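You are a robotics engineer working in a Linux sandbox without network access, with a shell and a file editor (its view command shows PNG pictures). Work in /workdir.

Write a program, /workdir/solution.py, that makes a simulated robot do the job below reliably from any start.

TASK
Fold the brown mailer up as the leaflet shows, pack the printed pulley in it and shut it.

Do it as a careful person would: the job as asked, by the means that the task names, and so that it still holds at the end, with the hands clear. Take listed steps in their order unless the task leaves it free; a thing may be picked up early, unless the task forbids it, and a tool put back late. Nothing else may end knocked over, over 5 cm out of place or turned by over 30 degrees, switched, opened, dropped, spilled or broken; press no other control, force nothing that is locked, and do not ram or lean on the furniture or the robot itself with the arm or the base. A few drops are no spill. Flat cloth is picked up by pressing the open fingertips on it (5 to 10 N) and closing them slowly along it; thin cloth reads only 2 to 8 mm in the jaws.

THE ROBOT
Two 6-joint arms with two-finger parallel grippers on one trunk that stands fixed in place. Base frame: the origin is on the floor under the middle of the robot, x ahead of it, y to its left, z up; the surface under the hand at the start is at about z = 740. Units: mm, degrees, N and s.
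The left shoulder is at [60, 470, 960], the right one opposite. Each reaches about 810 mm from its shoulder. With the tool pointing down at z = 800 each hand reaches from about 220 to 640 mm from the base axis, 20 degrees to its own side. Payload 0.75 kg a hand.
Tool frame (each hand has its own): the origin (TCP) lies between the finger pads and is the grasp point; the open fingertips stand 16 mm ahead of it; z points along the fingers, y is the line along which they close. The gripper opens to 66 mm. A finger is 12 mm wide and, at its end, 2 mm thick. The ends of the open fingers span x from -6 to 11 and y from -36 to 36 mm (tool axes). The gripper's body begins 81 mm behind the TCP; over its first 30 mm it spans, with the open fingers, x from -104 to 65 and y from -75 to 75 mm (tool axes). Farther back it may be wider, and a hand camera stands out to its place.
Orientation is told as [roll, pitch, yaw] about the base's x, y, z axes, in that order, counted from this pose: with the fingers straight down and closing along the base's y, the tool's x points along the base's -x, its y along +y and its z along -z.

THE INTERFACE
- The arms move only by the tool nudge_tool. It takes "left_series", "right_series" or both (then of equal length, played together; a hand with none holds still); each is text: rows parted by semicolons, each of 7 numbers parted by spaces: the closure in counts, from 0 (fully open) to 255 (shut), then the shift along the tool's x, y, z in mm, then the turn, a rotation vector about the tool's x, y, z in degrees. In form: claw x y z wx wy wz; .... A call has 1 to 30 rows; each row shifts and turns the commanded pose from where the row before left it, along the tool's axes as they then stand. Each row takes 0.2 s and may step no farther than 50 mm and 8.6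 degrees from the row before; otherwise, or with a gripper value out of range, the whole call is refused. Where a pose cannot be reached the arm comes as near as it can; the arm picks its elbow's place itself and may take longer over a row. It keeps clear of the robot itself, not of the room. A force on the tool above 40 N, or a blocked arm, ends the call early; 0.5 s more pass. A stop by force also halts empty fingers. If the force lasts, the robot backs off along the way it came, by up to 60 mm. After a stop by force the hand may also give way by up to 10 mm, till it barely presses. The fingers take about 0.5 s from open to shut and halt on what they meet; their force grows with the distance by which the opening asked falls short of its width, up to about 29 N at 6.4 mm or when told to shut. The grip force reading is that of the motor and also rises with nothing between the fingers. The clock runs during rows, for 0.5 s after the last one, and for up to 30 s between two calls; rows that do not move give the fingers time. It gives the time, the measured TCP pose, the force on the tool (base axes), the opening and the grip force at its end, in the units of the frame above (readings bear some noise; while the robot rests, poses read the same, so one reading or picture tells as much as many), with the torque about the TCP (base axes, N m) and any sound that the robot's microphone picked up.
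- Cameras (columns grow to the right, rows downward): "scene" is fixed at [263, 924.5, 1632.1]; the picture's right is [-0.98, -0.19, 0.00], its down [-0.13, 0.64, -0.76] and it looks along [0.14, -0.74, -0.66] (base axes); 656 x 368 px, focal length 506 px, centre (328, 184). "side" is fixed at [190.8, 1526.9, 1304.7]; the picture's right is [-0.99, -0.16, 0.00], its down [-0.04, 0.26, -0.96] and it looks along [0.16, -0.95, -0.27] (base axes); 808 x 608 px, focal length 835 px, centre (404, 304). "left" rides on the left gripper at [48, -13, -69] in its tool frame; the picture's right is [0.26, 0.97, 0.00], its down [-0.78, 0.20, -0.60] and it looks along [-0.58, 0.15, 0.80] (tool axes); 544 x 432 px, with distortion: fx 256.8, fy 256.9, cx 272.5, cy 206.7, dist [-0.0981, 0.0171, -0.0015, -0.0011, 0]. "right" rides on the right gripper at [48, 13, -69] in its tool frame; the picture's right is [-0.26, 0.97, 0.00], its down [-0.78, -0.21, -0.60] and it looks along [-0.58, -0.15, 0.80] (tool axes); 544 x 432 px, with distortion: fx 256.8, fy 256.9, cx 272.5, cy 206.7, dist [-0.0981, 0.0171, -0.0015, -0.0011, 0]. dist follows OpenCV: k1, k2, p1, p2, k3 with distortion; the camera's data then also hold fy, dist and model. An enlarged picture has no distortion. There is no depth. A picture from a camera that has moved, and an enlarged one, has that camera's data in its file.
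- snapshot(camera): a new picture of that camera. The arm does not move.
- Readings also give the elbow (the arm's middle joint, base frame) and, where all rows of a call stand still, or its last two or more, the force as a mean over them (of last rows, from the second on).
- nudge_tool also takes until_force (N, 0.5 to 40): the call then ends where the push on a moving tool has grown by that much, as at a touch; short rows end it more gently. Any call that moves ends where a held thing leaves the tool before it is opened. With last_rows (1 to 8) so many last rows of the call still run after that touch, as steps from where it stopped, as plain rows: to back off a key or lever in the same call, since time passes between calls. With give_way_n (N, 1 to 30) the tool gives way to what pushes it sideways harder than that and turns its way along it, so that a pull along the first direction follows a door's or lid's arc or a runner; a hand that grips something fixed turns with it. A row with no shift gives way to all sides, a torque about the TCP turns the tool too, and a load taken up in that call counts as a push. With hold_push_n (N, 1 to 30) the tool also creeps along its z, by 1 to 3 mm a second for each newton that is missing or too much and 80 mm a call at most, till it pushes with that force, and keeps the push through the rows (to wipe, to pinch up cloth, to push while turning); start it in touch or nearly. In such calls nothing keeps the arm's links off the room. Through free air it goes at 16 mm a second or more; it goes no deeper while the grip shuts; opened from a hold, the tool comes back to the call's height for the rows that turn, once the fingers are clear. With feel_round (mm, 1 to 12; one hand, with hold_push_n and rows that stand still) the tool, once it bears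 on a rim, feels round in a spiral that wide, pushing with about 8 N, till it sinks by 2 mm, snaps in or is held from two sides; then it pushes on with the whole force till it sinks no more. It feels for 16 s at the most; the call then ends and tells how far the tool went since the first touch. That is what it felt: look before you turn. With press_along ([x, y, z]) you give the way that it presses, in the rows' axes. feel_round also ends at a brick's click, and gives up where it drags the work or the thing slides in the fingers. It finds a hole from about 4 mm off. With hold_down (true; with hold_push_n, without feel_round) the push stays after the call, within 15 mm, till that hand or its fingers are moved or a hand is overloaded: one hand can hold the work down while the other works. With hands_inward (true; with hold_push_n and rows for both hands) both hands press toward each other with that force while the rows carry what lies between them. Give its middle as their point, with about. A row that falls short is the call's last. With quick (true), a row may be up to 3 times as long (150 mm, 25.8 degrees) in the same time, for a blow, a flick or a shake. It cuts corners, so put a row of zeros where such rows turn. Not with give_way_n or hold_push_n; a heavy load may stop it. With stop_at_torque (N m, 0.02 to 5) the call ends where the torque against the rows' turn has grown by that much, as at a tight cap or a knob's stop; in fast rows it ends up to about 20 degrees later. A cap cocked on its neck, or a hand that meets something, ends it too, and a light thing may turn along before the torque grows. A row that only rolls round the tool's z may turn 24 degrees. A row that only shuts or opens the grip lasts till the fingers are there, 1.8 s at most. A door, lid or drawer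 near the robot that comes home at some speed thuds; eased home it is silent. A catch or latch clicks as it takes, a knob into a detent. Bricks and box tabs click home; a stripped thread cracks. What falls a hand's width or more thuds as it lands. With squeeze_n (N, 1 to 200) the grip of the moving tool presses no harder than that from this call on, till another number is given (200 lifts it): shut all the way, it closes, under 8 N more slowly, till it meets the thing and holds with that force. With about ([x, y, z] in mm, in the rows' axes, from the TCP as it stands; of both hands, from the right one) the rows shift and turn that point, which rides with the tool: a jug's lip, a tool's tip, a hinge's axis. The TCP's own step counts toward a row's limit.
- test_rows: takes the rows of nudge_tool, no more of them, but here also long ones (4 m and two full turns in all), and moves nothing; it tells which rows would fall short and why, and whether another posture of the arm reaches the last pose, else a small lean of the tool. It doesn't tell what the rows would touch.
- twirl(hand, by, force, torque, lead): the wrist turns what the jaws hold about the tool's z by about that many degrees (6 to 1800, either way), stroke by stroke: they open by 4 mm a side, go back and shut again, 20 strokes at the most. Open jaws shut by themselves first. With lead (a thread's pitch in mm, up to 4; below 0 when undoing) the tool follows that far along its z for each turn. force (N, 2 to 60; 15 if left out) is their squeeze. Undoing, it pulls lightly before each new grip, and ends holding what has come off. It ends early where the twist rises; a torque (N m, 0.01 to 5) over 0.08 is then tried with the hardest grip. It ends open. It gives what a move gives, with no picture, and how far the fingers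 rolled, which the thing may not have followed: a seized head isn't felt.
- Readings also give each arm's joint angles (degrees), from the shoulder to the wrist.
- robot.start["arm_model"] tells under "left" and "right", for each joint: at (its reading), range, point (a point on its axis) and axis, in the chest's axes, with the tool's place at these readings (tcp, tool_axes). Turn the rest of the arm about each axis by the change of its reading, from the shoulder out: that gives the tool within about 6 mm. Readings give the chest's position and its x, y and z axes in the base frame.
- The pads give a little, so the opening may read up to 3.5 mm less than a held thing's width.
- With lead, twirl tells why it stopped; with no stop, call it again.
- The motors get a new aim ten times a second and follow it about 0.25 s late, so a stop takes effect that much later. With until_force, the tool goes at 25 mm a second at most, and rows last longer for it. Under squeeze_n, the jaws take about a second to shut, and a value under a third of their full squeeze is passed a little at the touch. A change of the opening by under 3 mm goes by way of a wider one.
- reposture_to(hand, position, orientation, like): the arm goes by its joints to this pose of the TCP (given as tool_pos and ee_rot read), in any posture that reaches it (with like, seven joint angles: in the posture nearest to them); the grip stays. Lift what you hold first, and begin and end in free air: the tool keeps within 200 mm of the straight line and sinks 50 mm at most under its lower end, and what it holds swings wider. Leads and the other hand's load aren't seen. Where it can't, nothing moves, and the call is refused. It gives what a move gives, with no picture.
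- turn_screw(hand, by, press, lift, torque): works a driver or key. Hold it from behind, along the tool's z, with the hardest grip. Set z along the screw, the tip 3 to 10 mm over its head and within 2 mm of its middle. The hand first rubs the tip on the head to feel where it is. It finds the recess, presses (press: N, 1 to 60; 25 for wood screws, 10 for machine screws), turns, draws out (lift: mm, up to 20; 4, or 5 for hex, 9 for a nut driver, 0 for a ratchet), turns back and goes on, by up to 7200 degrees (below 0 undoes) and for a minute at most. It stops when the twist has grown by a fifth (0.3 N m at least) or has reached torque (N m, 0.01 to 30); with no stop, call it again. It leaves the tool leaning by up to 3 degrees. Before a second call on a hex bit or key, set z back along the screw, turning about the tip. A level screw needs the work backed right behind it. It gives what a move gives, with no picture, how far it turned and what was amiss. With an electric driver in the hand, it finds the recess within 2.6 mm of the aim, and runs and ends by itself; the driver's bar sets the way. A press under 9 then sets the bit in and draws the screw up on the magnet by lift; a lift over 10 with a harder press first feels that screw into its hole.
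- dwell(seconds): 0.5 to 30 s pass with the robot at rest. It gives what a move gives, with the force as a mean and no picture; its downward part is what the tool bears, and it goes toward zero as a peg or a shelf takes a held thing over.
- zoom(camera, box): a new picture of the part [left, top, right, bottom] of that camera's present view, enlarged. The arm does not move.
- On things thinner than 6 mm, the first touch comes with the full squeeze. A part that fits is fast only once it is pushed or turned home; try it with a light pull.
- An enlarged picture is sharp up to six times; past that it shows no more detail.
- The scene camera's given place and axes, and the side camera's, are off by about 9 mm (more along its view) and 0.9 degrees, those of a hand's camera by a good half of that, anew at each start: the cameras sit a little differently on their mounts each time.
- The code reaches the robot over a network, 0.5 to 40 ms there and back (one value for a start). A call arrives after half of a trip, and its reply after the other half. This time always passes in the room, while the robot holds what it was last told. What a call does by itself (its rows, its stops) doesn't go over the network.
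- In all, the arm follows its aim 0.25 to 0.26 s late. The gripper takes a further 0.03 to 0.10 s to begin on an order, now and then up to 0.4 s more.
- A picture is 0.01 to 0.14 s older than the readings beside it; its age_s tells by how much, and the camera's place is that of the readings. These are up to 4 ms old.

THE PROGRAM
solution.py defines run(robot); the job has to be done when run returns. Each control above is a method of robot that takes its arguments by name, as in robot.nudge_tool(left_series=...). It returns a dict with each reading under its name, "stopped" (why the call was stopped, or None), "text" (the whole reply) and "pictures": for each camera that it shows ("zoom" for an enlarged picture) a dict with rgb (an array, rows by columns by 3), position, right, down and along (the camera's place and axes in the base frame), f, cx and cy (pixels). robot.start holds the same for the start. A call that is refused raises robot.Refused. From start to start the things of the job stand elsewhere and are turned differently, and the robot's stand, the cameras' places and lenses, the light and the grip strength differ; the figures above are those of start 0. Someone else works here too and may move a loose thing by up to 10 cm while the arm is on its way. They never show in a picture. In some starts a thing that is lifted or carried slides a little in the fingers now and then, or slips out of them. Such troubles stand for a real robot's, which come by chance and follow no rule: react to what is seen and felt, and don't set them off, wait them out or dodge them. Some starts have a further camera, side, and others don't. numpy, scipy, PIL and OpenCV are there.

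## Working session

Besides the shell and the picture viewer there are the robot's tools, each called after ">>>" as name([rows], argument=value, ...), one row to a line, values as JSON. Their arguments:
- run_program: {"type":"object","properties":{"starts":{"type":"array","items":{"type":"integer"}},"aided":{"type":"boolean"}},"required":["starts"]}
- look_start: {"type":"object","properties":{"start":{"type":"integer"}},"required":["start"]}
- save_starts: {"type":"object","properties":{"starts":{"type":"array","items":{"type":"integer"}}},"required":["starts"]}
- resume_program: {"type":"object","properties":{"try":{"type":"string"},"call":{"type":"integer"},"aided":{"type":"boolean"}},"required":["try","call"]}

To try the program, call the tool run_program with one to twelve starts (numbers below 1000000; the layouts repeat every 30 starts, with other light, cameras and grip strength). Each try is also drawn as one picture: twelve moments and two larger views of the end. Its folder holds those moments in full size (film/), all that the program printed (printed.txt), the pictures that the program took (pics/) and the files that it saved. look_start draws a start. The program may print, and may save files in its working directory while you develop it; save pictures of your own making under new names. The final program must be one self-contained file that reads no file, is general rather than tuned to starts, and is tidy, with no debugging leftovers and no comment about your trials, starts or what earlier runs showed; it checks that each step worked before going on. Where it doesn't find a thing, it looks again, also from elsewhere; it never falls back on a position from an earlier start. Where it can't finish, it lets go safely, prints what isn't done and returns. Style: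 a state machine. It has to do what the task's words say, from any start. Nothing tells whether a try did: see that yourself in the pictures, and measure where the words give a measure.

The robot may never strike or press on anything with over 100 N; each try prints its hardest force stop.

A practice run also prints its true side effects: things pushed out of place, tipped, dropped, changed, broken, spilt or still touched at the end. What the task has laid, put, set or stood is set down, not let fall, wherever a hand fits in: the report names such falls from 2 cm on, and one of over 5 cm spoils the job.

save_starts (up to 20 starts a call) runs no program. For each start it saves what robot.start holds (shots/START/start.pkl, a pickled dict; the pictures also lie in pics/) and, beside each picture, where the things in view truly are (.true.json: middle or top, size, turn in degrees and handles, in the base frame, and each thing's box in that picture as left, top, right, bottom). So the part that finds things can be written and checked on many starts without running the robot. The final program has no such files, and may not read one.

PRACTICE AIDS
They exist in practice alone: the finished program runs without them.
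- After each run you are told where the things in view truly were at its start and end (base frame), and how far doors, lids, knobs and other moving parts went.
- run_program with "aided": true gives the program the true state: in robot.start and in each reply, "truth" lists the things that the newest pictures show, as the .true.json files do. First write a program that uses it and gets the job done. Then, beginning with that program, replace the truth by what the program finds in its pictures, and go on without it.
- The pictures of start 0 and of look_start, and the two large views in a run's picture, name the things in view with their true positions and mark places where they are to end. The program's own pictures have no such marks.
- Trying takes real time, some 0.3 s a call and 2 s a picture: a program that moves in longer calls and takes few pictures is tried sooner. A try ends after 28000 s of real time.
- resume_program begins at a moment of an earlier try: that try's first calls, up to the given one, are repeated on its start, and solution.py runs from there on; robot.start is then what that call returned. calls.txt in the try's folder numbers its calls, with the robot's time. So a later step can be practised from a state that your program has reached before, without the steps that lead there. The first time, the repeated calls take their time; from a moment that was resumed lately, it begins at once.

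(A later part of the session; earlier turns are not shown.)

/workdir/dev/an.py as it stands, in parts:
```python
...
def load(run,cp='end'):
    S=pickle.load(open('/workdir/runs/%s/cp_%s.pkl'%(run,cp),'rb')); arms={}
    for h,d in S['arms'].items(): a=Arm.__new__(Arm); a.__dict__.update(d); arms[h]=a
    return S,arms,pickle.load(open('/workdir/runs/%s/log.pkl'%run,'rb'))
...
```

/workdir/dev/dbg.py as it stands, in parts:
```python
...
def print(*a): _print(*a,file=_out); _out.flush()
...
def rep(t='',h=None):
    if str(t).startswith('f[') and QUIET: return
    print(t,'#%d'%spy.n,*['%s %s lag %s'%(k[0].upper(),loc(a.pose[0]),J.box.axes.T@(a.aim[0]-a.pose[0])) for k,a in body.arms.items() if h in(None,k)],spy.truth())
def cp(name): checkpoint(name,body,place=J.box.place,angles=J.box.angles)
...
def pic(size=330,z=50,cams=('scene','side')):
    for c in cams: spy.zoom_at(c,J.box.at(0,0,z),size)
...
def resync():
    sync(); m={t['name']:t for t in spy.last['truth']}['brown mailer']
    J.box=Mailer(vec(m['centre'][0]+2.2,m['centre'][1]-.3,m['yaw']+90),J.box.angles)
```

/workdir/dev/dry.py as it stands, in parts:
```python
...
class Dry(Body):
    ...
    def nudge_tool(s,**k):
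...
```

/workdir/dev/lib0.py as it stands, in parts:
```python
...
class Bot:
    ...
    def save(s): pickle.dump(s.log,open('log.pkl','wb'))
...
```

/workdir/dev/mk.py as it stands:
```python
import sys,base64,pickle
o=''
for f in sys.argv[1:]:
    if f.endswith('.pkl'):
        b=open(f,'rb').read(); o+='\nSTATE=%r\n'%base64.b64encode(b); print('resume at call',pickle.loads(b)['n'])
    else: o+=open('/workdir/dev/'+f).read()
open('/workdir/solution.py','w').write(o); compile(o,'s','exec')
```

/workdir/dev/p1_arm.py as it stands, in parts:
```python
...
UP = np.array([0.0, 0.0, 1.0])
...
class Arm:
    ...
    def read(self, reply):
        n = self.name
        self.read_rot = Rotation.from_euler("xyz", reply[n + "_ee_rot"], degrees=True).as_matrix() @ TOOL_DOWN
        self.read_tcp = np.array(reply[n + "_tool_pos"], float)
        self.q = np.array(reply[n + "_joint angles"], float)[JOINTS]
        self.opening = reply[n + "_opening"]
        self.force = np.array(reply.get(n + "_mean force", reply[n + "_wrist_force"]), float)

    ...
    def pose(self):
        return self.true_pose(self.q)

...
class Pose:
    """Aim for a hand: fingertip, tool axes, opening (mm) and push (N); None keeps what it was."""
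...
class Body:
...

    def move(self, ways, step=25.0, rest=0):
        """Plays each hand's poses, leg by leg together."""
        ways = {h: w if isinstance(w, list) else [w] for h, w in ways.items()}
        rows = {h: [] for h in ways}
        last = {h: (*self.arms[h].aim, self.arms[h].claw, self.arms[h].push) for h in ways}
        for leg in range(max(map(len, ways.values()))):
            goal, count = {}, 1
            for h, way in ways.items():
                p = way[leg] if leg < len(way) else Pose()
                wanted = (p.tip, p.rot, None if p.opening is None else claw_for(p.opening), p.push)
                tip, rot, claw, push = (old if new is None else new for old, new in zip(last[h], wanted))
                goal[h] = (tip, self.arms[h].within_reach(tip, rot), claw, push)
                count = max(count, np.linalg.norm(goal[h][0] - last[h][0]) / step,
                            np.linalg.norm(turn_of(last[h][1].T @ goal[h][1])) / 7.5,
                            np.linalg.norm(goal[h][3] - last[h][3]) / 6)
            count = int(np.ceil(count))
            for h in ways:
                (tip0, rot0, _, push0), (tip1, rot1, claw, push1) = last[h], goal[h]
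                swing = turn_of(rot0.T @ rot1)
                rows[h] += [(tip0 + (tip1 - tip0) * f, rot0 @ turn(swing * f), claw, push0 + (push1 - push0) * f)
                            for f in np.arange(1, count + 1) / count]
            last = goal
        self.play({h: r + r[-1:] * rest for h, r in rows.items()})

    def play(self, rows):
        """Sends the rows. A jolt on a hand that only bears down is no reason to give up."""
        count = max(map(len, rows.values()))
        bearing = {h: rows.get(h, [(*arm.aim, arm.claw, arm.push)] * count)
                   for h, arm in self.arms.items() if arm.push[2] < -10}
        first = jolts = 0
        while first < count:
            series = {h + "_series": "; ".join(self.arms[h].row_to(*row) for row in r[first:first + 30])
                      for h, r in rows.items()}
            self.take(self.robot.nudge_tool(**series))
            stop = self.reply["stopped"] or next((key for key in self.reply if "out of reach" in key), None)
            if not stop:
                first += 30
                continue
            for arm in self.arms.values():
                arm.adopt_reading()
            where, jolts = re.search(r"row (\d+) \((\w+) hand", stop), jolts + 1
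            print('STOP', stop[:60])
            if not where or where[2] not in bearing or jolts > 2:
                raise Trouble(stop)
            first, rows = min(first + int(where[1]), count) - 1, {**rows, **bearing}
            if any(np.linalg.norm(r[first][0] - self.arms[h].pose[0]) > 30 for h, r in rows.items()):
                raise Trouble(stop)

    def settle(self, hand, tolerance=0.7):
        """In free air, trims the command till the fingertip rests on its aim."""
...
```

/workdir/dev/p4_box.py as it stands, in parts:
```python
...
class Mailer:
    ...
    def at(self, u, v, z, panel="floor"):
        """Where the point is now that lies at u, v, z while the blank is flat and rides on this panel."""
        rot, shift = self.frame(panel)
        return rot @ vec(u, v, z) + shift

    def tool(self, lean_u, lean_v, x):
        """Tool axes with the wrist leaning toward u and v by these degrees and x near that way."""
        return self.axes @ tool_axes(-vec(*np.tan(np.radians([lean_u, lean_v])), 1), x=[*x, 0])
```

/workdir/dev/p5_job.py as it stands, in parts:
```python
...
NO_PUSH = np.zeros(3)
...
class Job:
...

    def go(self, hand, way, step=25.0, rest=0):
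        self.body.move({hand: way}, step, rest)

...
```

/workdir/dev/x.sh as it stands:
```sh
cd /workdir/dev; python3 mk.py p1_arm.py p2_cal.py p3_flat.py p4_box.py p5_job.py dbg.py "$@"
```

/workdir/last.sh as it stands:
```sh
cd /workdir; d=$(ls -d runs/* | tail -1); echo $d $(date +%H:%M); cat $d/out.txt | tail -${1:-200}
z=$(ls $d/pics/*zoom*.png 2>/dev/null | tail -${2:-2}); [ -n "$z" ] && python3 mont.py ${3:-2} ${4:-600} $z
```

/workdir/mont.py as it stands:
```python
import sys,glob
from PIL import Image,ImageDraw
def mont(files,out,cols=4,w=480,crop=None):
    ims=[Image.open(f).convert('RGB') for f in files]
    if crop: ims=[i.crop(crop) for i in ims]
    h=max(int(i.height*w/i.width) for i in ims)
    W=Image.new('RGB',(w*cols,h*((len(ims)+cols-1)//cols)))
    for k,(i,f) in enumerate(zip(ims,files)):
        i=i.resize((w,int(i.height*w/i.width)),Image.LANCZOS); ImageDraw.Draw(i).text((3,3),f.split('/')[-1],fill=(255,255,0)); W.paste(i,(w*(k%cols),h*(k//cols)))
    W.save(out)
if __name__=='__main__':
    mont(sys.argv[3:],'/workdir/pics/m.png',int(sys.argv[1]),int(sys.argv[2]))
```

>>> resume_program(try="031_start1", call=175, aided=true)

```text
start 1: the program ran to its end; ended at 399 s after 35 calls; force stops 0; side effects: none; picture: runs/032_start1/film.png
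truly, at the start (base frame, mm): brown mailer middle [393.0, 18.0, 741.0], turned -96.0 degrees; printed pulley middle [562.0, 301.0, 756.0], turned 72.0 degrees; brown mailer inside top [397.0, 17.0, 743.0], turned -96.0 degrees; brown mailer right front ear middle [304.0, -83.0, 741.0], turned to -0.0 degrees (shut 90.0, open 0.0); brown mailer right outer wall middle [382.0, -97.0, 741.0], turned to -0.0 degrees (shut 90.0, open 0.0); brown mailer right wall top middle [379.0, -127.0, 741.0], turned to 0.0 degrees (shut 90.0, open 0.0); brown mailer right inner wall middle [376.0, -156.0, 741.0], turned to 0.0 degrees (shut 90.0, open 0.0); brown mailer front wall middle [313.0, 25.0, 741.0], turned to 0.0 degrees (shut 90.0, open 0.0); brown mailer right back ear middle [461.0, -98.0, 741.0], turned to 0.0 degrees (shut 90.0, open 0.0); brown mailer back wall middle [473.0, 10.0, 741.0], turned to -0.0 degrees (shut 90.0, open 0.0); brown mailer left inner wall middle [410.0, 191.0, 741.0], turned to 0.0 degrees (shut 90.0, open 0.0); brown mailer left wall top middle [407.0, 162.0, 741.0], turned to 0.0 degrees (shut 90.0, open 0.0); brown mailer left front ear middle [325.0, 133.0, 741.0], turned to -0.0 degrees (shut 90.0, open 0.0); brown mailer left outer wall middle [404.0, 132.0, 741.0], turned to -0.0 degrees (shut 90.0, open 0.0); brown mailer right lid wing middle [543.0, -94.0, 741.0], turned to 0.0 degrees (shut 90.0, open 0.0); brown mailer lid middle [552.0, 2.0, 741.0], turned to -0.0 degrees (shut 90.0, open 0.0)
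truly, at the end (base frame, mm): brown mailer middle [382.0, 4.0, 741.0], turned -96.0 degrees; printed pulley middle [562.0, 301.0, 756.0], turned 72.0 degrees; brown mailer inside top [386.0, 3.0, 743.0], turned -96.0 degrees; brown mailer left inner wall middle [392.0, 103.0, 806.0], turned to 31.3 degrees (shut 90.0, open 0.0); brown mailer left front ear middle [360.0, 94.0, 767.0], turned to 85.0 degrees (shut 90.0, open 0.0); brown mailer left wall top middle [395.0, 124.0, 786.0], turned to 56.4 degrees (shut 90.0, open 0.0); brown mailer right front ear middle [342.0, -79.0, 767.0], turned to 85.8 degrees (shut 90.0, open 0.0); brown mailer left lid wing middle [448.0, 94.0, 848.0], turned to 1.4 degrees (shut 90.0, open 0.0); brown mailer left outer wall middle [393.0, 108.0, 762.0], turned to 51.1 degrees (shut 90.0, open 0.0); brown mailer left back ear middle [423.0, 86.0, 768.0], turned to 86.7 degrees (shut 90.0, open 0.0); brown mailer front wall middle [327.0, 10.0, 768.0], turned to 88.1 degrees (shut 90.0, open 0.0); brown mailer lid middle [438.0, -2.0, 847.0], turned to 6.3 degrees (shut 90.0, open 0.0); brown mailer right back ear middle [405.0, -88.0, 768.0], turned to 79.3 degrees (shut 90.0, open 0.0); brown mailer right lid wing middle [428.0, -98.0, 848.0], turned to 0.5 degrees (shut 90.0, open 0.0); brown mailer right outer wall middle [370.0, -110.0, 742.0], turned to 0.8 degrees (shut 90.0, open 0.0); brown mailer back wall middle [438.0, -2.0, 768.0], turned to 85.4 degrees (shut 90.0, open 0.0)
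truly, parts that move: brown mailer right front ear turns from 90 (shut) to 0 (open) degrees: -0 at the start, -27.9 to 149.1 on the way, 85.8 at the end; brown mailer right outer wall turns from 90 (shut) to 0 (open) degrees: -0 at the start, -0.1 to 2.4 on the way, 0.8 at the end; brown mailer right wall top turns from 90 (shut) to 0 (open) degrees: 0 at the start, -1 to 0.6 on the way, 0.6 at the end; brown mailer right inner wall turns from 90 (shut) to 0 (open) degrees: 0 at the start, 0 to 1.3 on the way, 0.7 at the end; brown mailer front wall turns from 90 (shut) to 0 (open) degrees: 0 at the start, 0 to 146.7 on the way, 88.1 at the end; brown mailer right back ear turns from 90 (shut) to 0 (open) degrees: 0 at the start, -22 to 139.1 on the way, 79.3 at the end; brown mailer back wall turns from 90 (shut) to 0 (open) degrees: -0 at the start, -0 to 87.5 on the way, 85.4 at the end; brown mailer left inner wall turns from 90 (shut) to 0 (open) degrees: 0 at the start, 0 to 60.2 on the way, 31.3 at the end
```

```bash
sh /workdir/last.sh 200 6 2 560
```

```text
runs/032_start1 17:58
grip 2 #180 R [-54 -45 30] lag [-0.1 0.7 -0.1] box 386,0,-6 t0 F=89 B=87 lid=6 rfe=86 rbe=79
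tilted #182 L [-11 222 9] lag [-0.6 0.1 0.7] R [-54 -46 44] lag [-0.1 2.0 2.1] box 386,1,-6 t6 F=84 lfe=85 ro=2
down #186 L [-11 191 7] lag [-0.7 -1.4 0.7] R [-54 -47 30] lag [-0.2 3 0.2] box 386,-3,-6 t0 F=90 B=85 lbe=87 lo=10 lt=6 li=5
f[6 -5 0.9] #187 L [-8 190 17] lag [-4 -1.6 -1.7] box 385,-2,-8 t0 F=88 lo=12 lt=8 li=8
f[4 -4 1.1] #188 L [-5 180 37] lag [-7 -0.5 -2.0] box 384,-1,-8 t0 lo=21 lt=12 li=11
f[1.5 -3 -0.9] #189 L [-2.7 162 61] lag [-9 1.7 -4] box 383,0,-7 t1 lo=38
f[0.6 -1.7 4] #190 L [-10 137 75] lag [-2.5 5 -2.2] box 383,1,-7 t0 lfe=86 lo=56
f[1.1 -1.6 0.0] #191 L [-10 112 86] lag [-1.8 5 -4] lfe=88 lo=73 lt=7 li=6
f[0.3 -1.0 2.5] #192 L [-10 89 86] lag [-1.5 1.6 -0.7] lbe=89 lo=89
CHECKPOINT leftup 192
f[-0.1 -2.0 9] #193 L [-10 81 85] lag [-5 -1.2 -3] lfe=90 lo=90 lt=12 li=9
f[1.0 -2.9 1.7] #194 L [-10 77 84] lag [-5 6 -11] lbe=91 lt=27 li=13
f[0.1 -0.7 -2.3] #195 L [-12 69 67] lag [-3.0 10 -8] F=90 lt=51 ro=1
f[0.1 -0.2 -0.6] #196 L [-15 70 42] lag [-0.4 4 -1.2] lbe=89 lt=86 li=11
f[1.5 -2.5 -6] #197 L [-12 73 33] lag [-3 -0.8 -5] lt=96 li=20
f[0.8 -4 1.2] #198 L [-11 77 19] lag [-4 -2.9 1.9] box 383,0,-7 t0 li=51
f[-1.4 -2.4 1.3] #199 L [-11 78 17] lag [-4 1.0 -1.3] box 384,-1,-8 t0 lt=98 li=60
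CHECKPOINT left150 201
pinched 22.7 #202 L [-13 81 17] lag [-2.4 3 -2.1] box 383,0,-7 t0 
CHECKPOINT leftpinched 202
opened #203 L [-15 82 13] lag [0.2 1.8 1.9] box 383,1,-7 t0 lo=89 li=56
side #206 L [-21 79 78] lag [0.8 2.7 2.3] R [-57 -43 84] lag [3 -1.5 1.3] box 382,4,-6 t0 F=88 lfe=85 lbe=87 lo=51 lt=56 li=31
CHECKPOINT leftside 206
e 871, in run
    try: exp()
         ~~~^^
  File "solution.py", line 890, in exp
    J.fold_side(h); resync(); cp(h+'side'); pic(); assert J.box.angles[h+' top']>70 and J.box.angles[h+' inner']>80
                                                          ^^^^^^^^^^^^^^^^^^^^^^^^^^^^^^^^^^^^^^^^^^^^^^^^^^^^^^^^^
AssertionError

fail #208 L [-16 77 78] lag [0.8 2.7 2.3] R [-52 -45 84] lag [3 -1.5 1.3] 
CHECKPOINT end 210
```

View /workdir/pics/m.png

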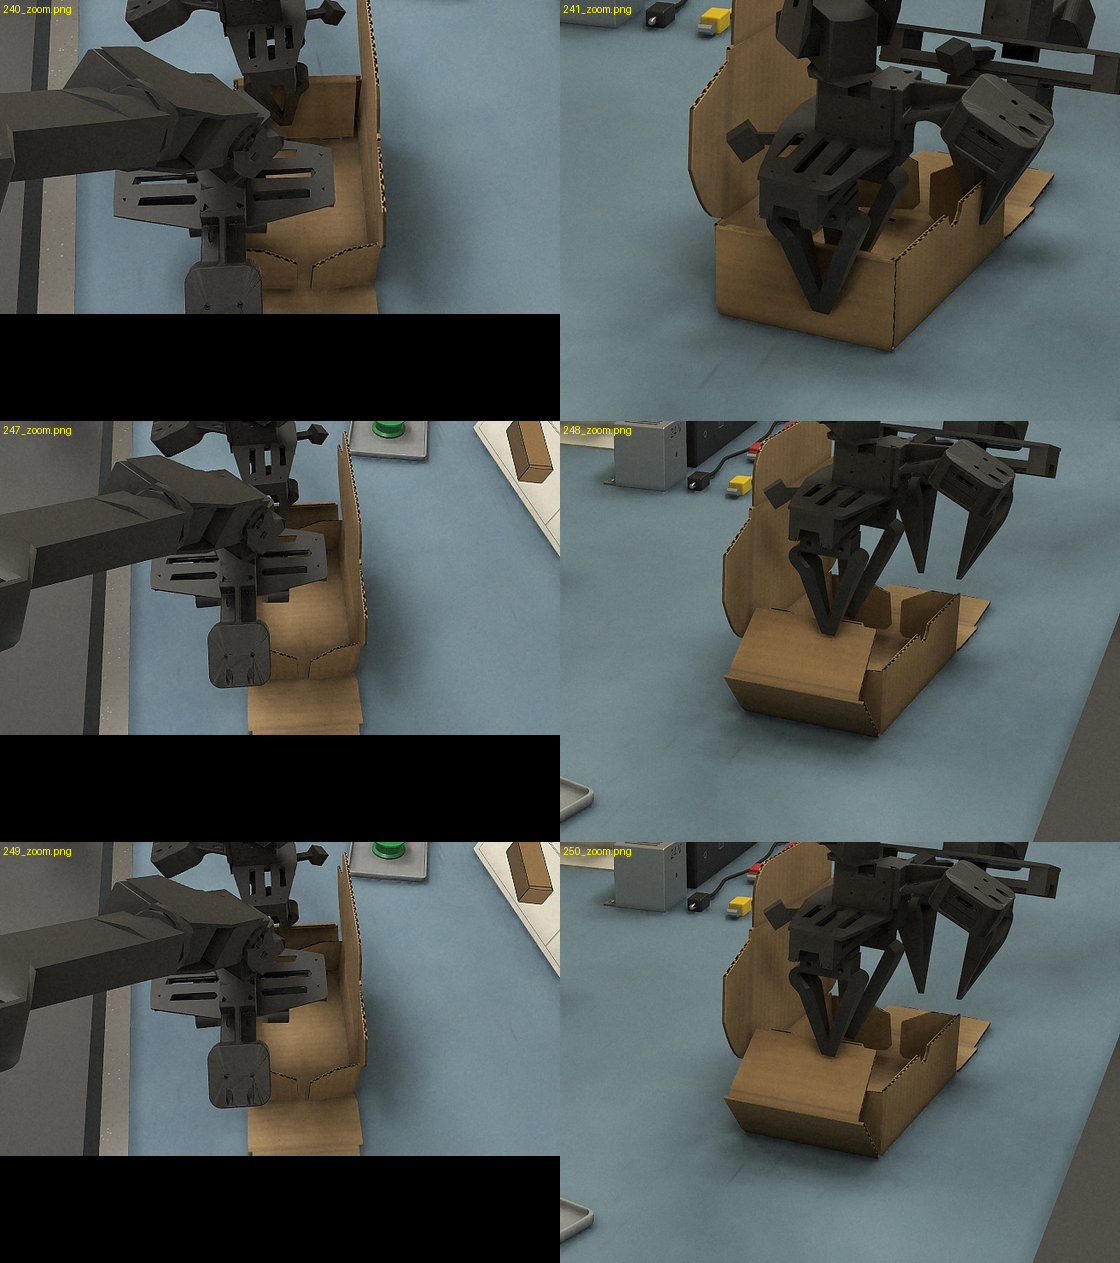

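```bash
cd /workdir/dev && python3 - <<'E'
s=open('p1_arm.py').read()
s=s.replace("def move(self, ways, step=25.0, rest=0):","def move(self, ways, step=25.0, rest=0, **options):")
s=s.replace("for h, r in rows.items()})\n\n    def play(self, rows):","for h, r in rows.items()}, options)\n\n    def play(self, rows, options):")
s=s.replace("self.robot.nudge_tool(**series)","self.robot.nudge_tool(**series, **options)")
open('p1_arm.py','w').write(s)
s=open('p5_job.py').read()
s=s.replace('''def go(self, hand, way, step=25.0, rest=0):
        self.body.move({hand: way}, step, rest)''','''def go(self, hand, way, step=25.0, rest=0, **options):
        self.body.move({hand: way}, step, rest, **options)''')
open('p5_job.py','w').write(s)
E
cat > e.py <<'E'
def exp():
    resync(); box=J.box; h='right'; s=-1
    def r(t): rep('%s o=%g F=%s'%(t,R.opening,R.force),h)
    r('start')
    J.go(h,Pose(),rest=3,squeeze_n=16); r('sq')
    for f in (10,16,22,27,31):
        J.go(h,Pose(box.at(-15,s*83,R.pose[0][2]-742),push=-f*UP),rest=2); r(f)
        if R.pose[0][2]<748: break
    pic(200)
    J.go(h,Pose(push=NO_PUSH)); J.go(h,Pose(opening=30),rest=3,squeeze_n=200); r('open')
    J.go(h,Pose(box.at(-15,s*83,75),opening=50)); r('up'); resync(); box=J.box
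    J.go(h,Pose(box.at(-12,s*84,66),opening=0),rest=3); body.settle(h); cp('above')
    for f in (5,12,20,28):
        J.go(h,Pose(box.at(-12,s*84,56),push=-f*UP),4,rest=2); r(f)
    J.go(h,[Pose(push=NO_PUSH),Pose(box.at(-15,s*83,100))]); r('end'); pic(200)
E
sh x.sh e.py ../runs/031_start1/cp_rightpinched.pkl
```

```text
resume at call 252
```

>>> resume_program(try="031_start1", call=252, aided=true)

```text
start 1: the program ran to its end; ended at 484 s after 23 calls; force stops 0; side effects: none; picture: runs/033_start1/film.png
truly, at the start (base frame, mm): brown mailer middle [393.0, 18.0, 741.0], turned -96.0 degrees; printed pulley middle [562.0, 301.0, 756.0], turned 72.0 degrees; brown mailer inside top [397.0, 17.0, 743.0], turned -96.0 degrees; brown mailer right front ear middle [304.0, -83.0, 741.0], turned to -0.0 degrees (shut 90.0, open 0.0); brown mailer right outer wall middle [382.0, -97.0, 741.0], turned to -0.0 degrees (shut 90.0, open 0.0); brown mailer right wall top middle [379.0, -127.0, 741.0], turned to 0.0 degrees (shut 90.0, open 0.0); brown mailer right inner wall middle [376.0, -156.0, 741.0], turned to 0.0 degrees (shut 90.0, open 0.0); brown mailer front wall middle [313.0, 25.0, 741.0], turned to 0.0 degrees (shut 90.0, open 0.0); brown mailer right back ear middle [461.0, -98.0, 741.0], turned to 0.0 degrees (shut 90.0, open 0.0); brown mailer back wall middle [473.0, 10.0, 741.0], turned to -0.0 degrees (shut 90.0, open 0.0); brown mailer left inner wall middle [410.0, 191.0, 741.0], turned to 0.0 degrees (shut 90.0, open 0.0); brown mailer left wall top middle [407.0, 162.0, 741.0], turned to 0.0 degrees (shut 90.0, open 0.0); brown mailer left front ear middle [325.0, 133.0, 741.0], turned to -0.0 degrees (shut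 90.0, open 0.0); brown mailer left outer wall middle [404.0, 132.0, 741.0], turned to -0.0 degrees (shut 90.0, open 0.0); brown mailer right lid wing middle [543.0, -94.0, 741.0], turned to 0.0 degrees (shut 90.0, open 0.0); brown mailer lid middle [552.0, 2.0, 741.0], turned to -0.0 degrees (shut 90.0, open 0.0)
truly, at the end (base frame, mm): brown mailer middle [374.0, -3.0, 741.0], turned -89.0 degrees; printed pulley middle [562.0, 301.0, 756.0], turned 72.0 degrees; brown mailer inside top [378.0, -3.0, 743.0], turned -89.0 degrees; brown mailer right inner wall middle [377.0, -113.0, 796.0], turned to 73.0 degrees (shut 90.0, open 0.0); brown mailer left lid wing middle [435.0, 95.0, 847.0], turned to 1.1 degrees (shut 90.0, open 0.0); brown mailer left front ear middle [338.0, 90.0, 768.0], turned to 68.3 degrees (shut 90.0, open 0.0); brown mailer left inner wall middle [370.0, 168.0, 754.0], turned to 28.4 degrees (shut 90.0, open 0.0); brown mailer right front ear middle [345.0, -90.0, 768.0], turned to 85.7 degrees (shut 90.0, open 0.0); brown mailer right lid wing middle [441.0, -97.0, 847.0], turned to 0.4 degrees (shut 90.0, open 0.0); brown mailer left back ear middle [406.0, 85.0, 770.0], turned to 86.2 degrees (shut 90.0, open 0.0); brown mailer left wall top middle [370.0, 142.0, 742.0], turned to -0.8 degrees (shut 90.0, open 0.0); brown mailer left outer wall middle [371.0, 112.0, 742.0], turned to 0.5 degrees (shut 90.0, open 0.0); brown mailer lid middle [438.0, -1.0, 846.0], turned to 5.8 degrees (shut 90.0, open 0.0); brown mailer right back ear middle [412.0, -93.0, 770.0], turned to 75.0 degrees (shut 90.0, open 0.0); brown mailer right wall top middle [377.0, -133.0, 778.0], turned to 33.5 degrees (shut 90.0, open 0.0); brown mailer front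 wall middle [319.0, -4.0, 768.0], turned to 87.4 degrees (shut 90.0, open 0.0)
truly, parts that move: brown mailer right front ear turns from 90 (shut) to 0 (open) degrees: -0 at the start, -0 to 90 on the way, 85.7 at the end; brown mailer right outer wall turns from 90 (shut) to 0 (open) degrees: -0 at the start, -0.1 to 90.5 on the way, 33.9 at the end; brown mailer right wall top turns from 90 (shut) to 0 (open) degrees: 0 at the start, -1 to 61.9 on the way, 33.5 at the end; brown mailer right inner wall turns from 90 (shut) to 0 (open) degrees: 0 at the start, 0 to 135.8 on the way, 73 at the end; brown mailer front wall turns from 90 (shut) to 0 (open) degrees: 0 at the start, 0 to 92.6 on the way, 87.4 at the end; brown mailer right back ear turns from 90 (shut) to 0 (open) degrees: 0 at the start, 0 to 90 on the way, 75 at the end; brown mailer back wall turns from 90 (shut) to 0 (open) degrees: -0 at the start, -0 to 87.3 on the way, 82.2 at the end; brown mailer left inner wall turns from 90 (shut) to 0 (open) degrees: 0 at the start, 0 to 62 on the way, 28.4 at the end
```

```bash
sh /workdir/last.sh 200 4 2 560
```

```text
runs/033_start1 18:04
start o=12.6 F=[-4 -5 10] #252 R [-15 -82 18] lag [0.6 -1.7 -3] box 377,11,-5 t0 F=87 lfe=68 rfe=90 lbe=86 rbe=90 li=28 ro=90 rt=46 ri=127 B=84
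sq o=8.4 F=[-1.9 -4 7] #253 R [-15 -81 17] lag [0.1 -2.6 -2.2] box 378,14,-5 t0 rt=58 ri=122
10 o=8.4 F=[-1.8 -3.0 12] #254 R [-14 -81 17] lag [-0.6 -1.9 -2.0] 
16 o=8.4 F=[0.1 -0.8 18] #255 R [-15 -81 17] lag [-0.4 -1.6 -1.6] rt=60 ri=120
22 o=8.4 F=[-1.8 -2.2 23] #256 R [-15 -81 17] lag [-0.4 -1.6 -2.0] 
27 o=8.4 F=[0.2 -0.8 25] #257 R [-14 -82 15] lag [-0.6 -1.4 -0.3] 
31 o=8.7 F=[1.0 0.3 26] #258 R [-15 -81 12] lag [-0.3 -1.7 1.4] rt=61
open o=28.6 F=[-0.2 -0.4 -0.1] #262 R [-15 -80 12] lag [-0.4 -3 1.5] box 378,6,-5 t0 ro=89 rt=44 ri=113
up o=49.6 F=[-0.8 -0.6 -1.4] #263 R [-15 -81 77] lag [0.1 -1.8 -1.8] box 381,23,-2 t0 rfe=86 rbe=80 ro=46 rt=27 ri=74
CHECKPOINT above 268
5 o=0 F=[0.9 0.9 2.2] #269 R [-15 -86 51] lag [2.7 1.8 5] box 381,14,0 t0 ro=38 rt=36 ri=86
12 o=0 F=[0.1 -0.7 1.7] #270 R [-18 -91 40] lag [6 7 16] box 378,7,0 t0 rbe=74 ro=36
20 o=0 F=[-0.3 -0.1 1.4] #271 R [-21 -96 30] lag [9 12 26] box 376,2,1 t0 rt=34 ri=80
28 o=0 F=[0.1 0.7 1.6] #272 R [-24 -100 21] lag [12 16 35] box 374,-2,1 t0 ro=34 ri=76
end o=0 F=[-0.1 0.1 -1.4] #273 R [-15 -83 97] lag [-0.3 -0.2 2.9] box 374,-3,1 t0 lid=6 ri=73 B=81
CHECKPOINT end 275
```

View /workdir/pics/m.png

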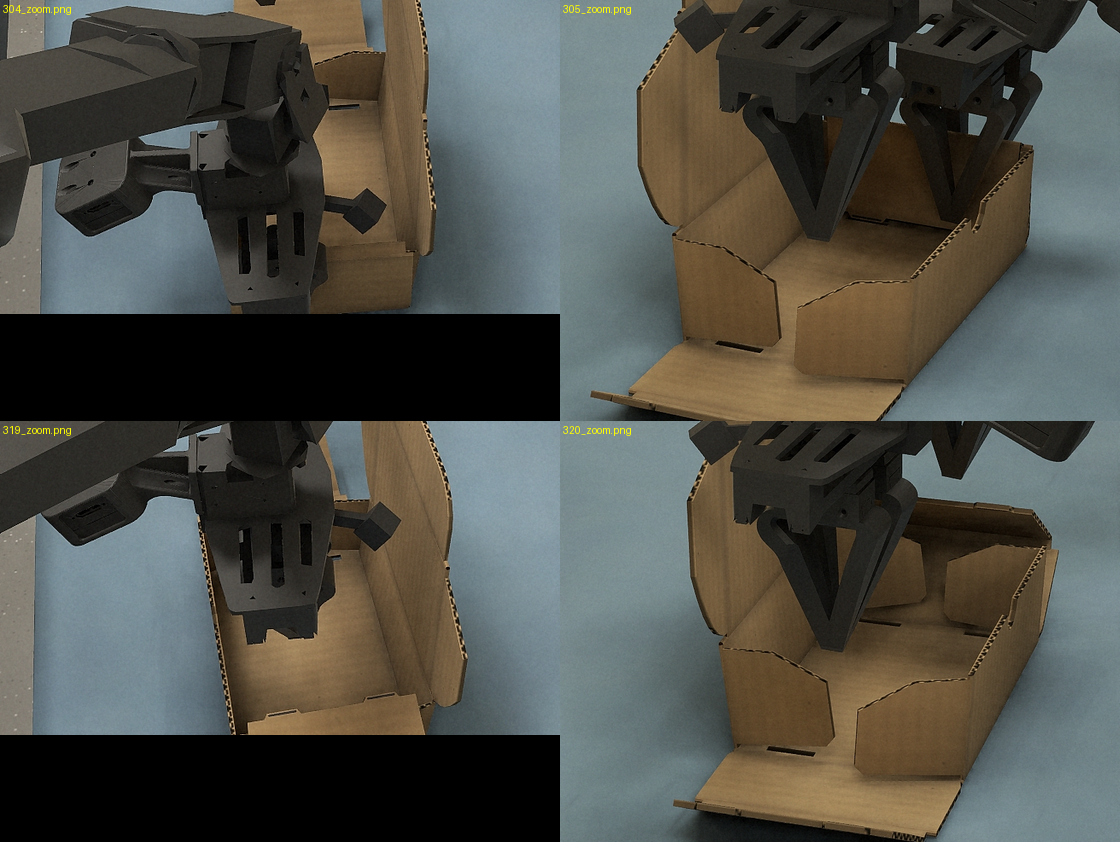

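```bash
cd /workdir && python3 - <<'E'
from PIL import Image
import glob
d='runs/033_start1/pics/'
a=Image.open(d+'305_zoom.png'); b=Image.open(d+'319_zoom.png'); c=Image.open(d+'320_zoom.png'); e=Image.open('runs/032_start1/pics/240_zoom.png'); print(a.size,b.size)
def cr(i,x0,y0,x1,y1):
    k=i.width/560; return i.crop((int(x0*k),int(y0*k),int(x1*k),int(y1*k))).resize((720,400),Image.LANCZOS)
W=Image.new('RGB',(1440,800)); W.paste(cr(a,270,170,414,250),(0,0)); W.paste(cr(b,250,240,394,320),(720,0)); W.paste(cr(c,320,60,464,140),(0,400)); W.paste(cr(e,240,70,384,150),(720,400)); W.save('pics/m.png')
E
cd dev; python3 - <<'E'
import pickle
log=pickle.load(open('../runs/033_start1/log.pkl','rb'))
names=set()
for n,name,k,r in log:
    for t in r.get('truth',[]): names.add(t['name'])
print(names)
for n,name,k,r in log[:7]: print(n,r['right_opening'],r['right_finger_force'])
print([t for t in log[5][3]['truth'] if 'right inner' in t['name'] or 'right wall top' in t['name']])
log=pickle.load(open('../runs/031_start1/log.pkl','rb'))
for n,name,k,r in log:
    if n==250: print(r['text'][-900:],r['right_finger_force'])
log=pickle.load(open('../runs/032_start1/log.pkl','rb'))
for n,name,k,r in log:
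    if n in(199,202): print(n,r['left_opening'],r['left_finger_force'],r['left_wrist_force'])
E
```

```text
(808, 608) (656, 368)
{'brown mailer left outer wall', 'brown mailer lid', 'brown mailer left wall top', 'brown mailer', 'brown mailer right wall top', 'brown mailer front wall', 'brown mailer left back ear', 'brown mailer right outer wall', 'brown mailer inside', 'brown mailer right back ear', 'brown mailer right lid wing', 'brown mailer left front ear', 'brown mailer left inner wall', 'brown mailer back wall', 'brown mailer right inner wall', 'brown mailer left lid wing', 'brown mailer right front ear', 'printed pulley'}
253 8.4 15.1
254 8.4 15.2
255 8.4 15.1
256 8.4 15.6
257 8.4 15.7
258 8.7 15.8Traceback (most recent call last):
  File "<stdin>", line 7, in <module>
KeyError: 'right_opening'
```

View /workdir/pics/m.png

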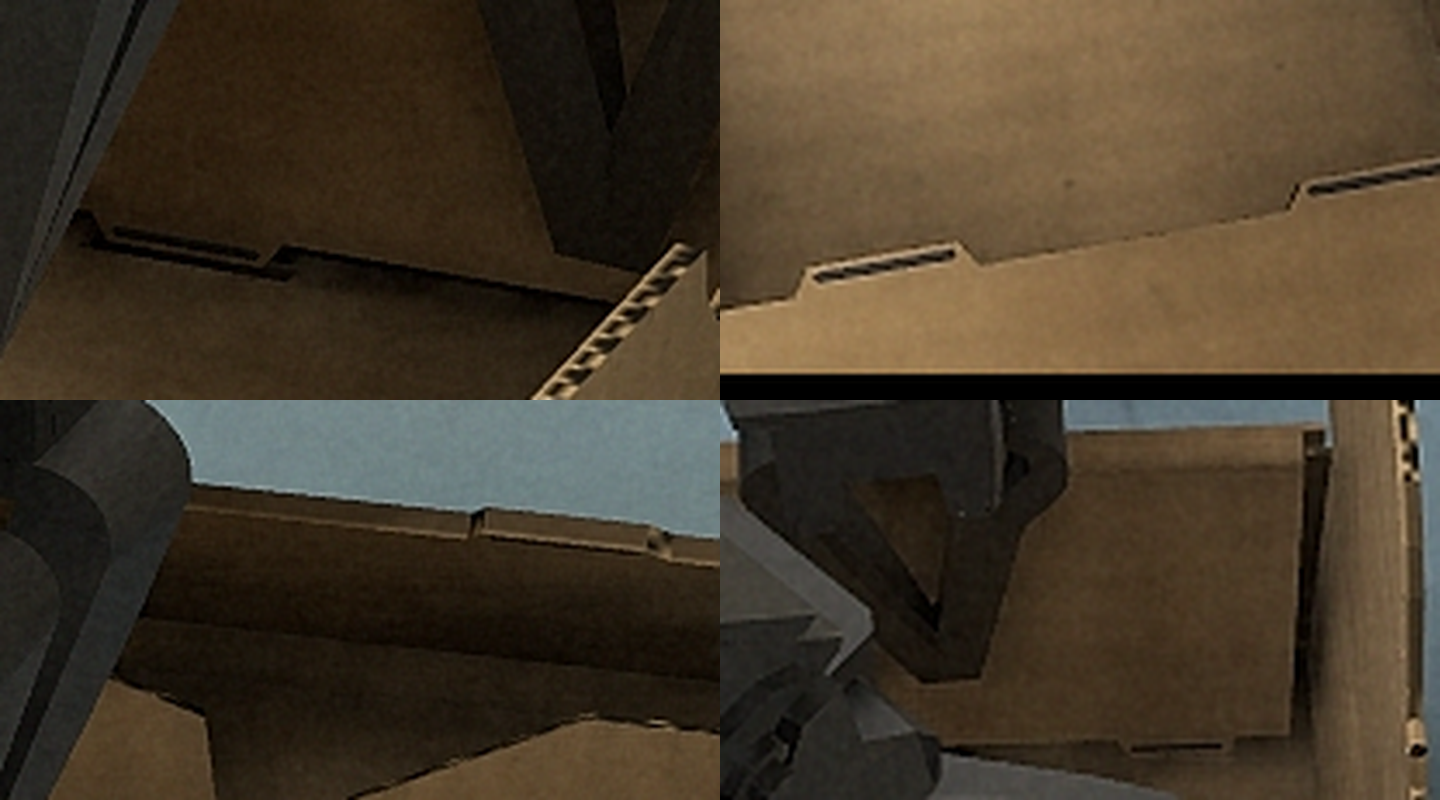

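```bash
cd /workdir/dev && cat > e.py <<'E'
def exp():
    resync(); box=J.box; h='left'; s=1
    def r(t): rep('%s o=%g g=%g F=%s'%(t,L.opening,body.reply['left_finger_force'],L.force),h)
    J.go(h,Pose(box.at(-15,s*82,13),box.tool(-3,0,(1,0)),push=-3*UP)); r('low')
    for q in (16,24,28):
        J.go(h,Pose(box.at(-15,s*84,13),opening=0),rest=5,squeeze_n=q); r('sq%d'%q)
        if L.opening<11: break
    pic(200)
    for k in range(3):
        if L.opening<11: break
        J.go(h,Pose(opening=L.opening+5),rest=2); J.go(h,Pose(box.at(-15,s*84,10),opening=0),rest=5,squeeze_n=28); r('again')
    J.go(h,Pose(push=-20*UP),rest=2); r('down'); cp('pinch')
    J.go(h,Pose(push=NO_PUSH)); J.go(h,Pose(opening=30),rest=3,squeeze_n=200); r('open'); pic(200)
E
sh x.sh e.py ../runs/032_start1/cp_left150.pkl
```

```text
resume at call 201
```

>>> resume_program(try="032_start1", call=201, aided=true)

```text
start 1: the program ran to its end; ended at 409 s after 15 calls; force stops 0; side effects: po box front is still touched; picture: runs/034_start1/film.png
truly, at the start (base frame, mm): brown mailer middle [393.0, 18.0, 741.0], turned -96.0 degrees; printed pulley middle [562.0, 301.0, 756.0], turned 72.0 degrees; brown mailer inside top [397.0, 17.0, 743.0], turned -96.0 degrees; brown mailer right front ear middle [304.0, -83.0, 741.0], turned to -0.0 degrees (shut 90.0, open 0.0); brown mailer right outer wall middle [382.0, -97.0, 741.0], turned to -0.0 degrees (shut 90.0, open 0.0); brown mailer right wall top middle [379.0, -127.0, 741.0], turned to 0.0 degrees (shut 90.0, open 0.0); brown mailer right inner wall middle [376.0, -156.0, 741.0], turned to 0.0 degrees (shut 90.0, open 0.0); brown mailer front wall middle [313.0, 25.0, 741.0], turned to 0.0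 degrees (shut 90.0, open 0.0); brown mailer right back ear middle [461.0, -98.0, 741.0], turned to 0.0 degrees (shut 90.0, open 0.0); brown mailer back wall middle [473.0, 10.0, 741.0], turned to -0.0 degrees (shut 90.0, open 0.0); brown mailer left inner wall middle [410.0, 191.0, 741.0], turned to 0.0 degrees (shut 90.0, open 0.0); brown mailer left wall top middle [407.0, 162.0, 741.0], turned to 0.0 degrees (shut 90.0, open 0.0); brown mailer left front ear middle [325.0, 133.0, 741.0], turned to -0.0 degrees (shut 90.0, open 0.0); brown mailer left outer wall middle [404.0, 132.0, 741.0], turned to -0.0 degrees (shut 90.0, open 0.0); brown mailer right lid wing middle [543.0, -94.0, 741.0], turned to 0.0 degrees (shut 90.0, open 0.0); brown mailer lid middle [552.0, 2.0, 741.0], turned to -0.0 degrees (shut 90.0, open 0.0)
truly, at the end (base frame, mm): brown mailer middle [383.0, 2.0, 741.0], turned -97.0 degrees; printed pulley middle [562.0, 301.0, 756.0], turned 72.0 degrees; brown mailer inside top [387.0, 2.0, 743.0], turned -97.0 degrees; brown mailer left front ear middle [364.0, 91.0, 767.0], turned to 89.5 degrees (shut 90.0, open 0.0); brown mailer left outer wall middle [395.0, 90.0, 768.0], turned to 89.6 degrees (shut 90.0, open 0.0); brown mailer left inner wall middle [394.0, 83.0, 770.0], turned to 102.5 degrees (shut 90.0, open 0.0); brown mailer left wall top middle [394.0, 87.0, 795.0], turned to 76.5 degrees (shut 90.0, open 0.0); brown mailer right front ear middle [342.0, -80.0, 767.0], turned to 85.8 degrees (shut 90.0, open 0.0); brown mailer left back ear middle [426.0, 83.0, 768.0], turned to 89.5 degrees (shut 90.0, open 0.0); brown mailer front wall middle [330.0, 9.0, 768.0], turned to 89.5 degrees (shut 90.0, open 0.0); brown mailer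 right outer wall middle [369.0, -112.0, 742.0], turned to 0.8 degrees (shut 90.0, open 0.0); brown mailer right back ear middle [404.0, -90.0, 768.0], turned to 79.3 degrees (shut 90.0, open 0.0); brown mailer back wall middle [439.0, -5.0, 768.0], turned to 86.0 degrees (shut 90.0, open 0.0); brown mailer left lid wing middle [450.0, 91.0, 848.0], turned to 1.4 degrees (shut 90.0, open 0.0); brown mailer right wall top middle [365.0, -141.0, 742.0], turned to 0.6 degrees (shut 90.0, open 0.0); brown mailer right lid wing middle [426.0, -100.0, 848.0], turned to 0.5 degrees (shut 90.0, open 0.0)
truly, parts that move: brown mailer right front ear turns from 90 (shut) to 0 (open) degrees: -0 at the start, -0 to 85.9 on the way, 85.8 at the end; brown mailer right outer wall turns from 90 (shut) to 0 (open) degrees: -0 at the start, -0.1 to 2.4 on the way, 0.8 at the end; brown mailer right wall top turns from 90 (shut) to 0 (open) degrees: 0 at the start, -1 to 0.6 on the way, 0.6 at the end; brown mailer right inner wall turns from 90 (shut) to 0 (open) degrees: 0 at the start, 0 to 1.2 on the way, 0.7 at the end; brown mailer front wall turns from 90 (shut) to 0 (open) degrees: 0 at the start, 0 to 90.1 on the way, 89.5 at the end; brown mailer right back ear turns from 90 (shut) to 0 (open) degrees: 0 at the start, 0 to 79.3 on the way, 79.3 at the end; brown mailer back wall turns from 90 (shut) to 0 (open) degrees: -0 at the start, -0 to 87.2 on the way, 86 at the end; brown mailer left inner wall turns from 90 (shut) to 0 (open) degrees: 0 at the start, 0 to 110.4 on the way, 102.5 at the end
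```

```bash
sh /workdir/last.sh 200 4 2 560
```

```text
runs/034_start1 18:07
low o=23.8 g=9 F=[-2.1 4 7] #202 L [-12 81 16] lag [-3 1.3 -3] box 384,-1,-8 t0 F=90 B=86 lid=6 lfe=90 rfe=86 lbe=90 rbe=79 lo=90 lt=98 li=60
sq16 o=22.4 g=14.2 F=[4 -5 3] #203 L [-12 81 17] lag [-3 2.5 -4] box 384,0,-8 t0 li=62
sq24 o=21.8 g=19.7 F=[4 -5 2.7] #204 L [-11 82 17] lag [-4 1.7 -4] 
sq28 o=21.8 g=20 F=[3 -4 2.4] #205 L [-11 82 17] lag [-4 1.7 -4] lt=96 li=64
again o=20.4 g=21.1 F=[-4 5 14] #209 L [-12 84 16] lag [-2.5 0.0 -6] box 383,1,-7 t0 lo=89 lt=90 li=73
again o=8.4 g=20.9 F=[-1.1 2.4 8] #211 L [-14 91 7] lag [-0.9 -7 2.7] box 383,2,-7 t0 lt=70 li=110
down o=8.4 g=21 F=[0.9 1.1 20] #212 L [-14 91 6] lag [-0.8 -7 4] 
CHECKPOINT pinch 212
open o=30.5 g=0 F=[0.3 0.0 1.4] #214 L [-14 90 6] lag [-1.1 -6 4] lt=76 li=102
CHECKPOINT end 216
```

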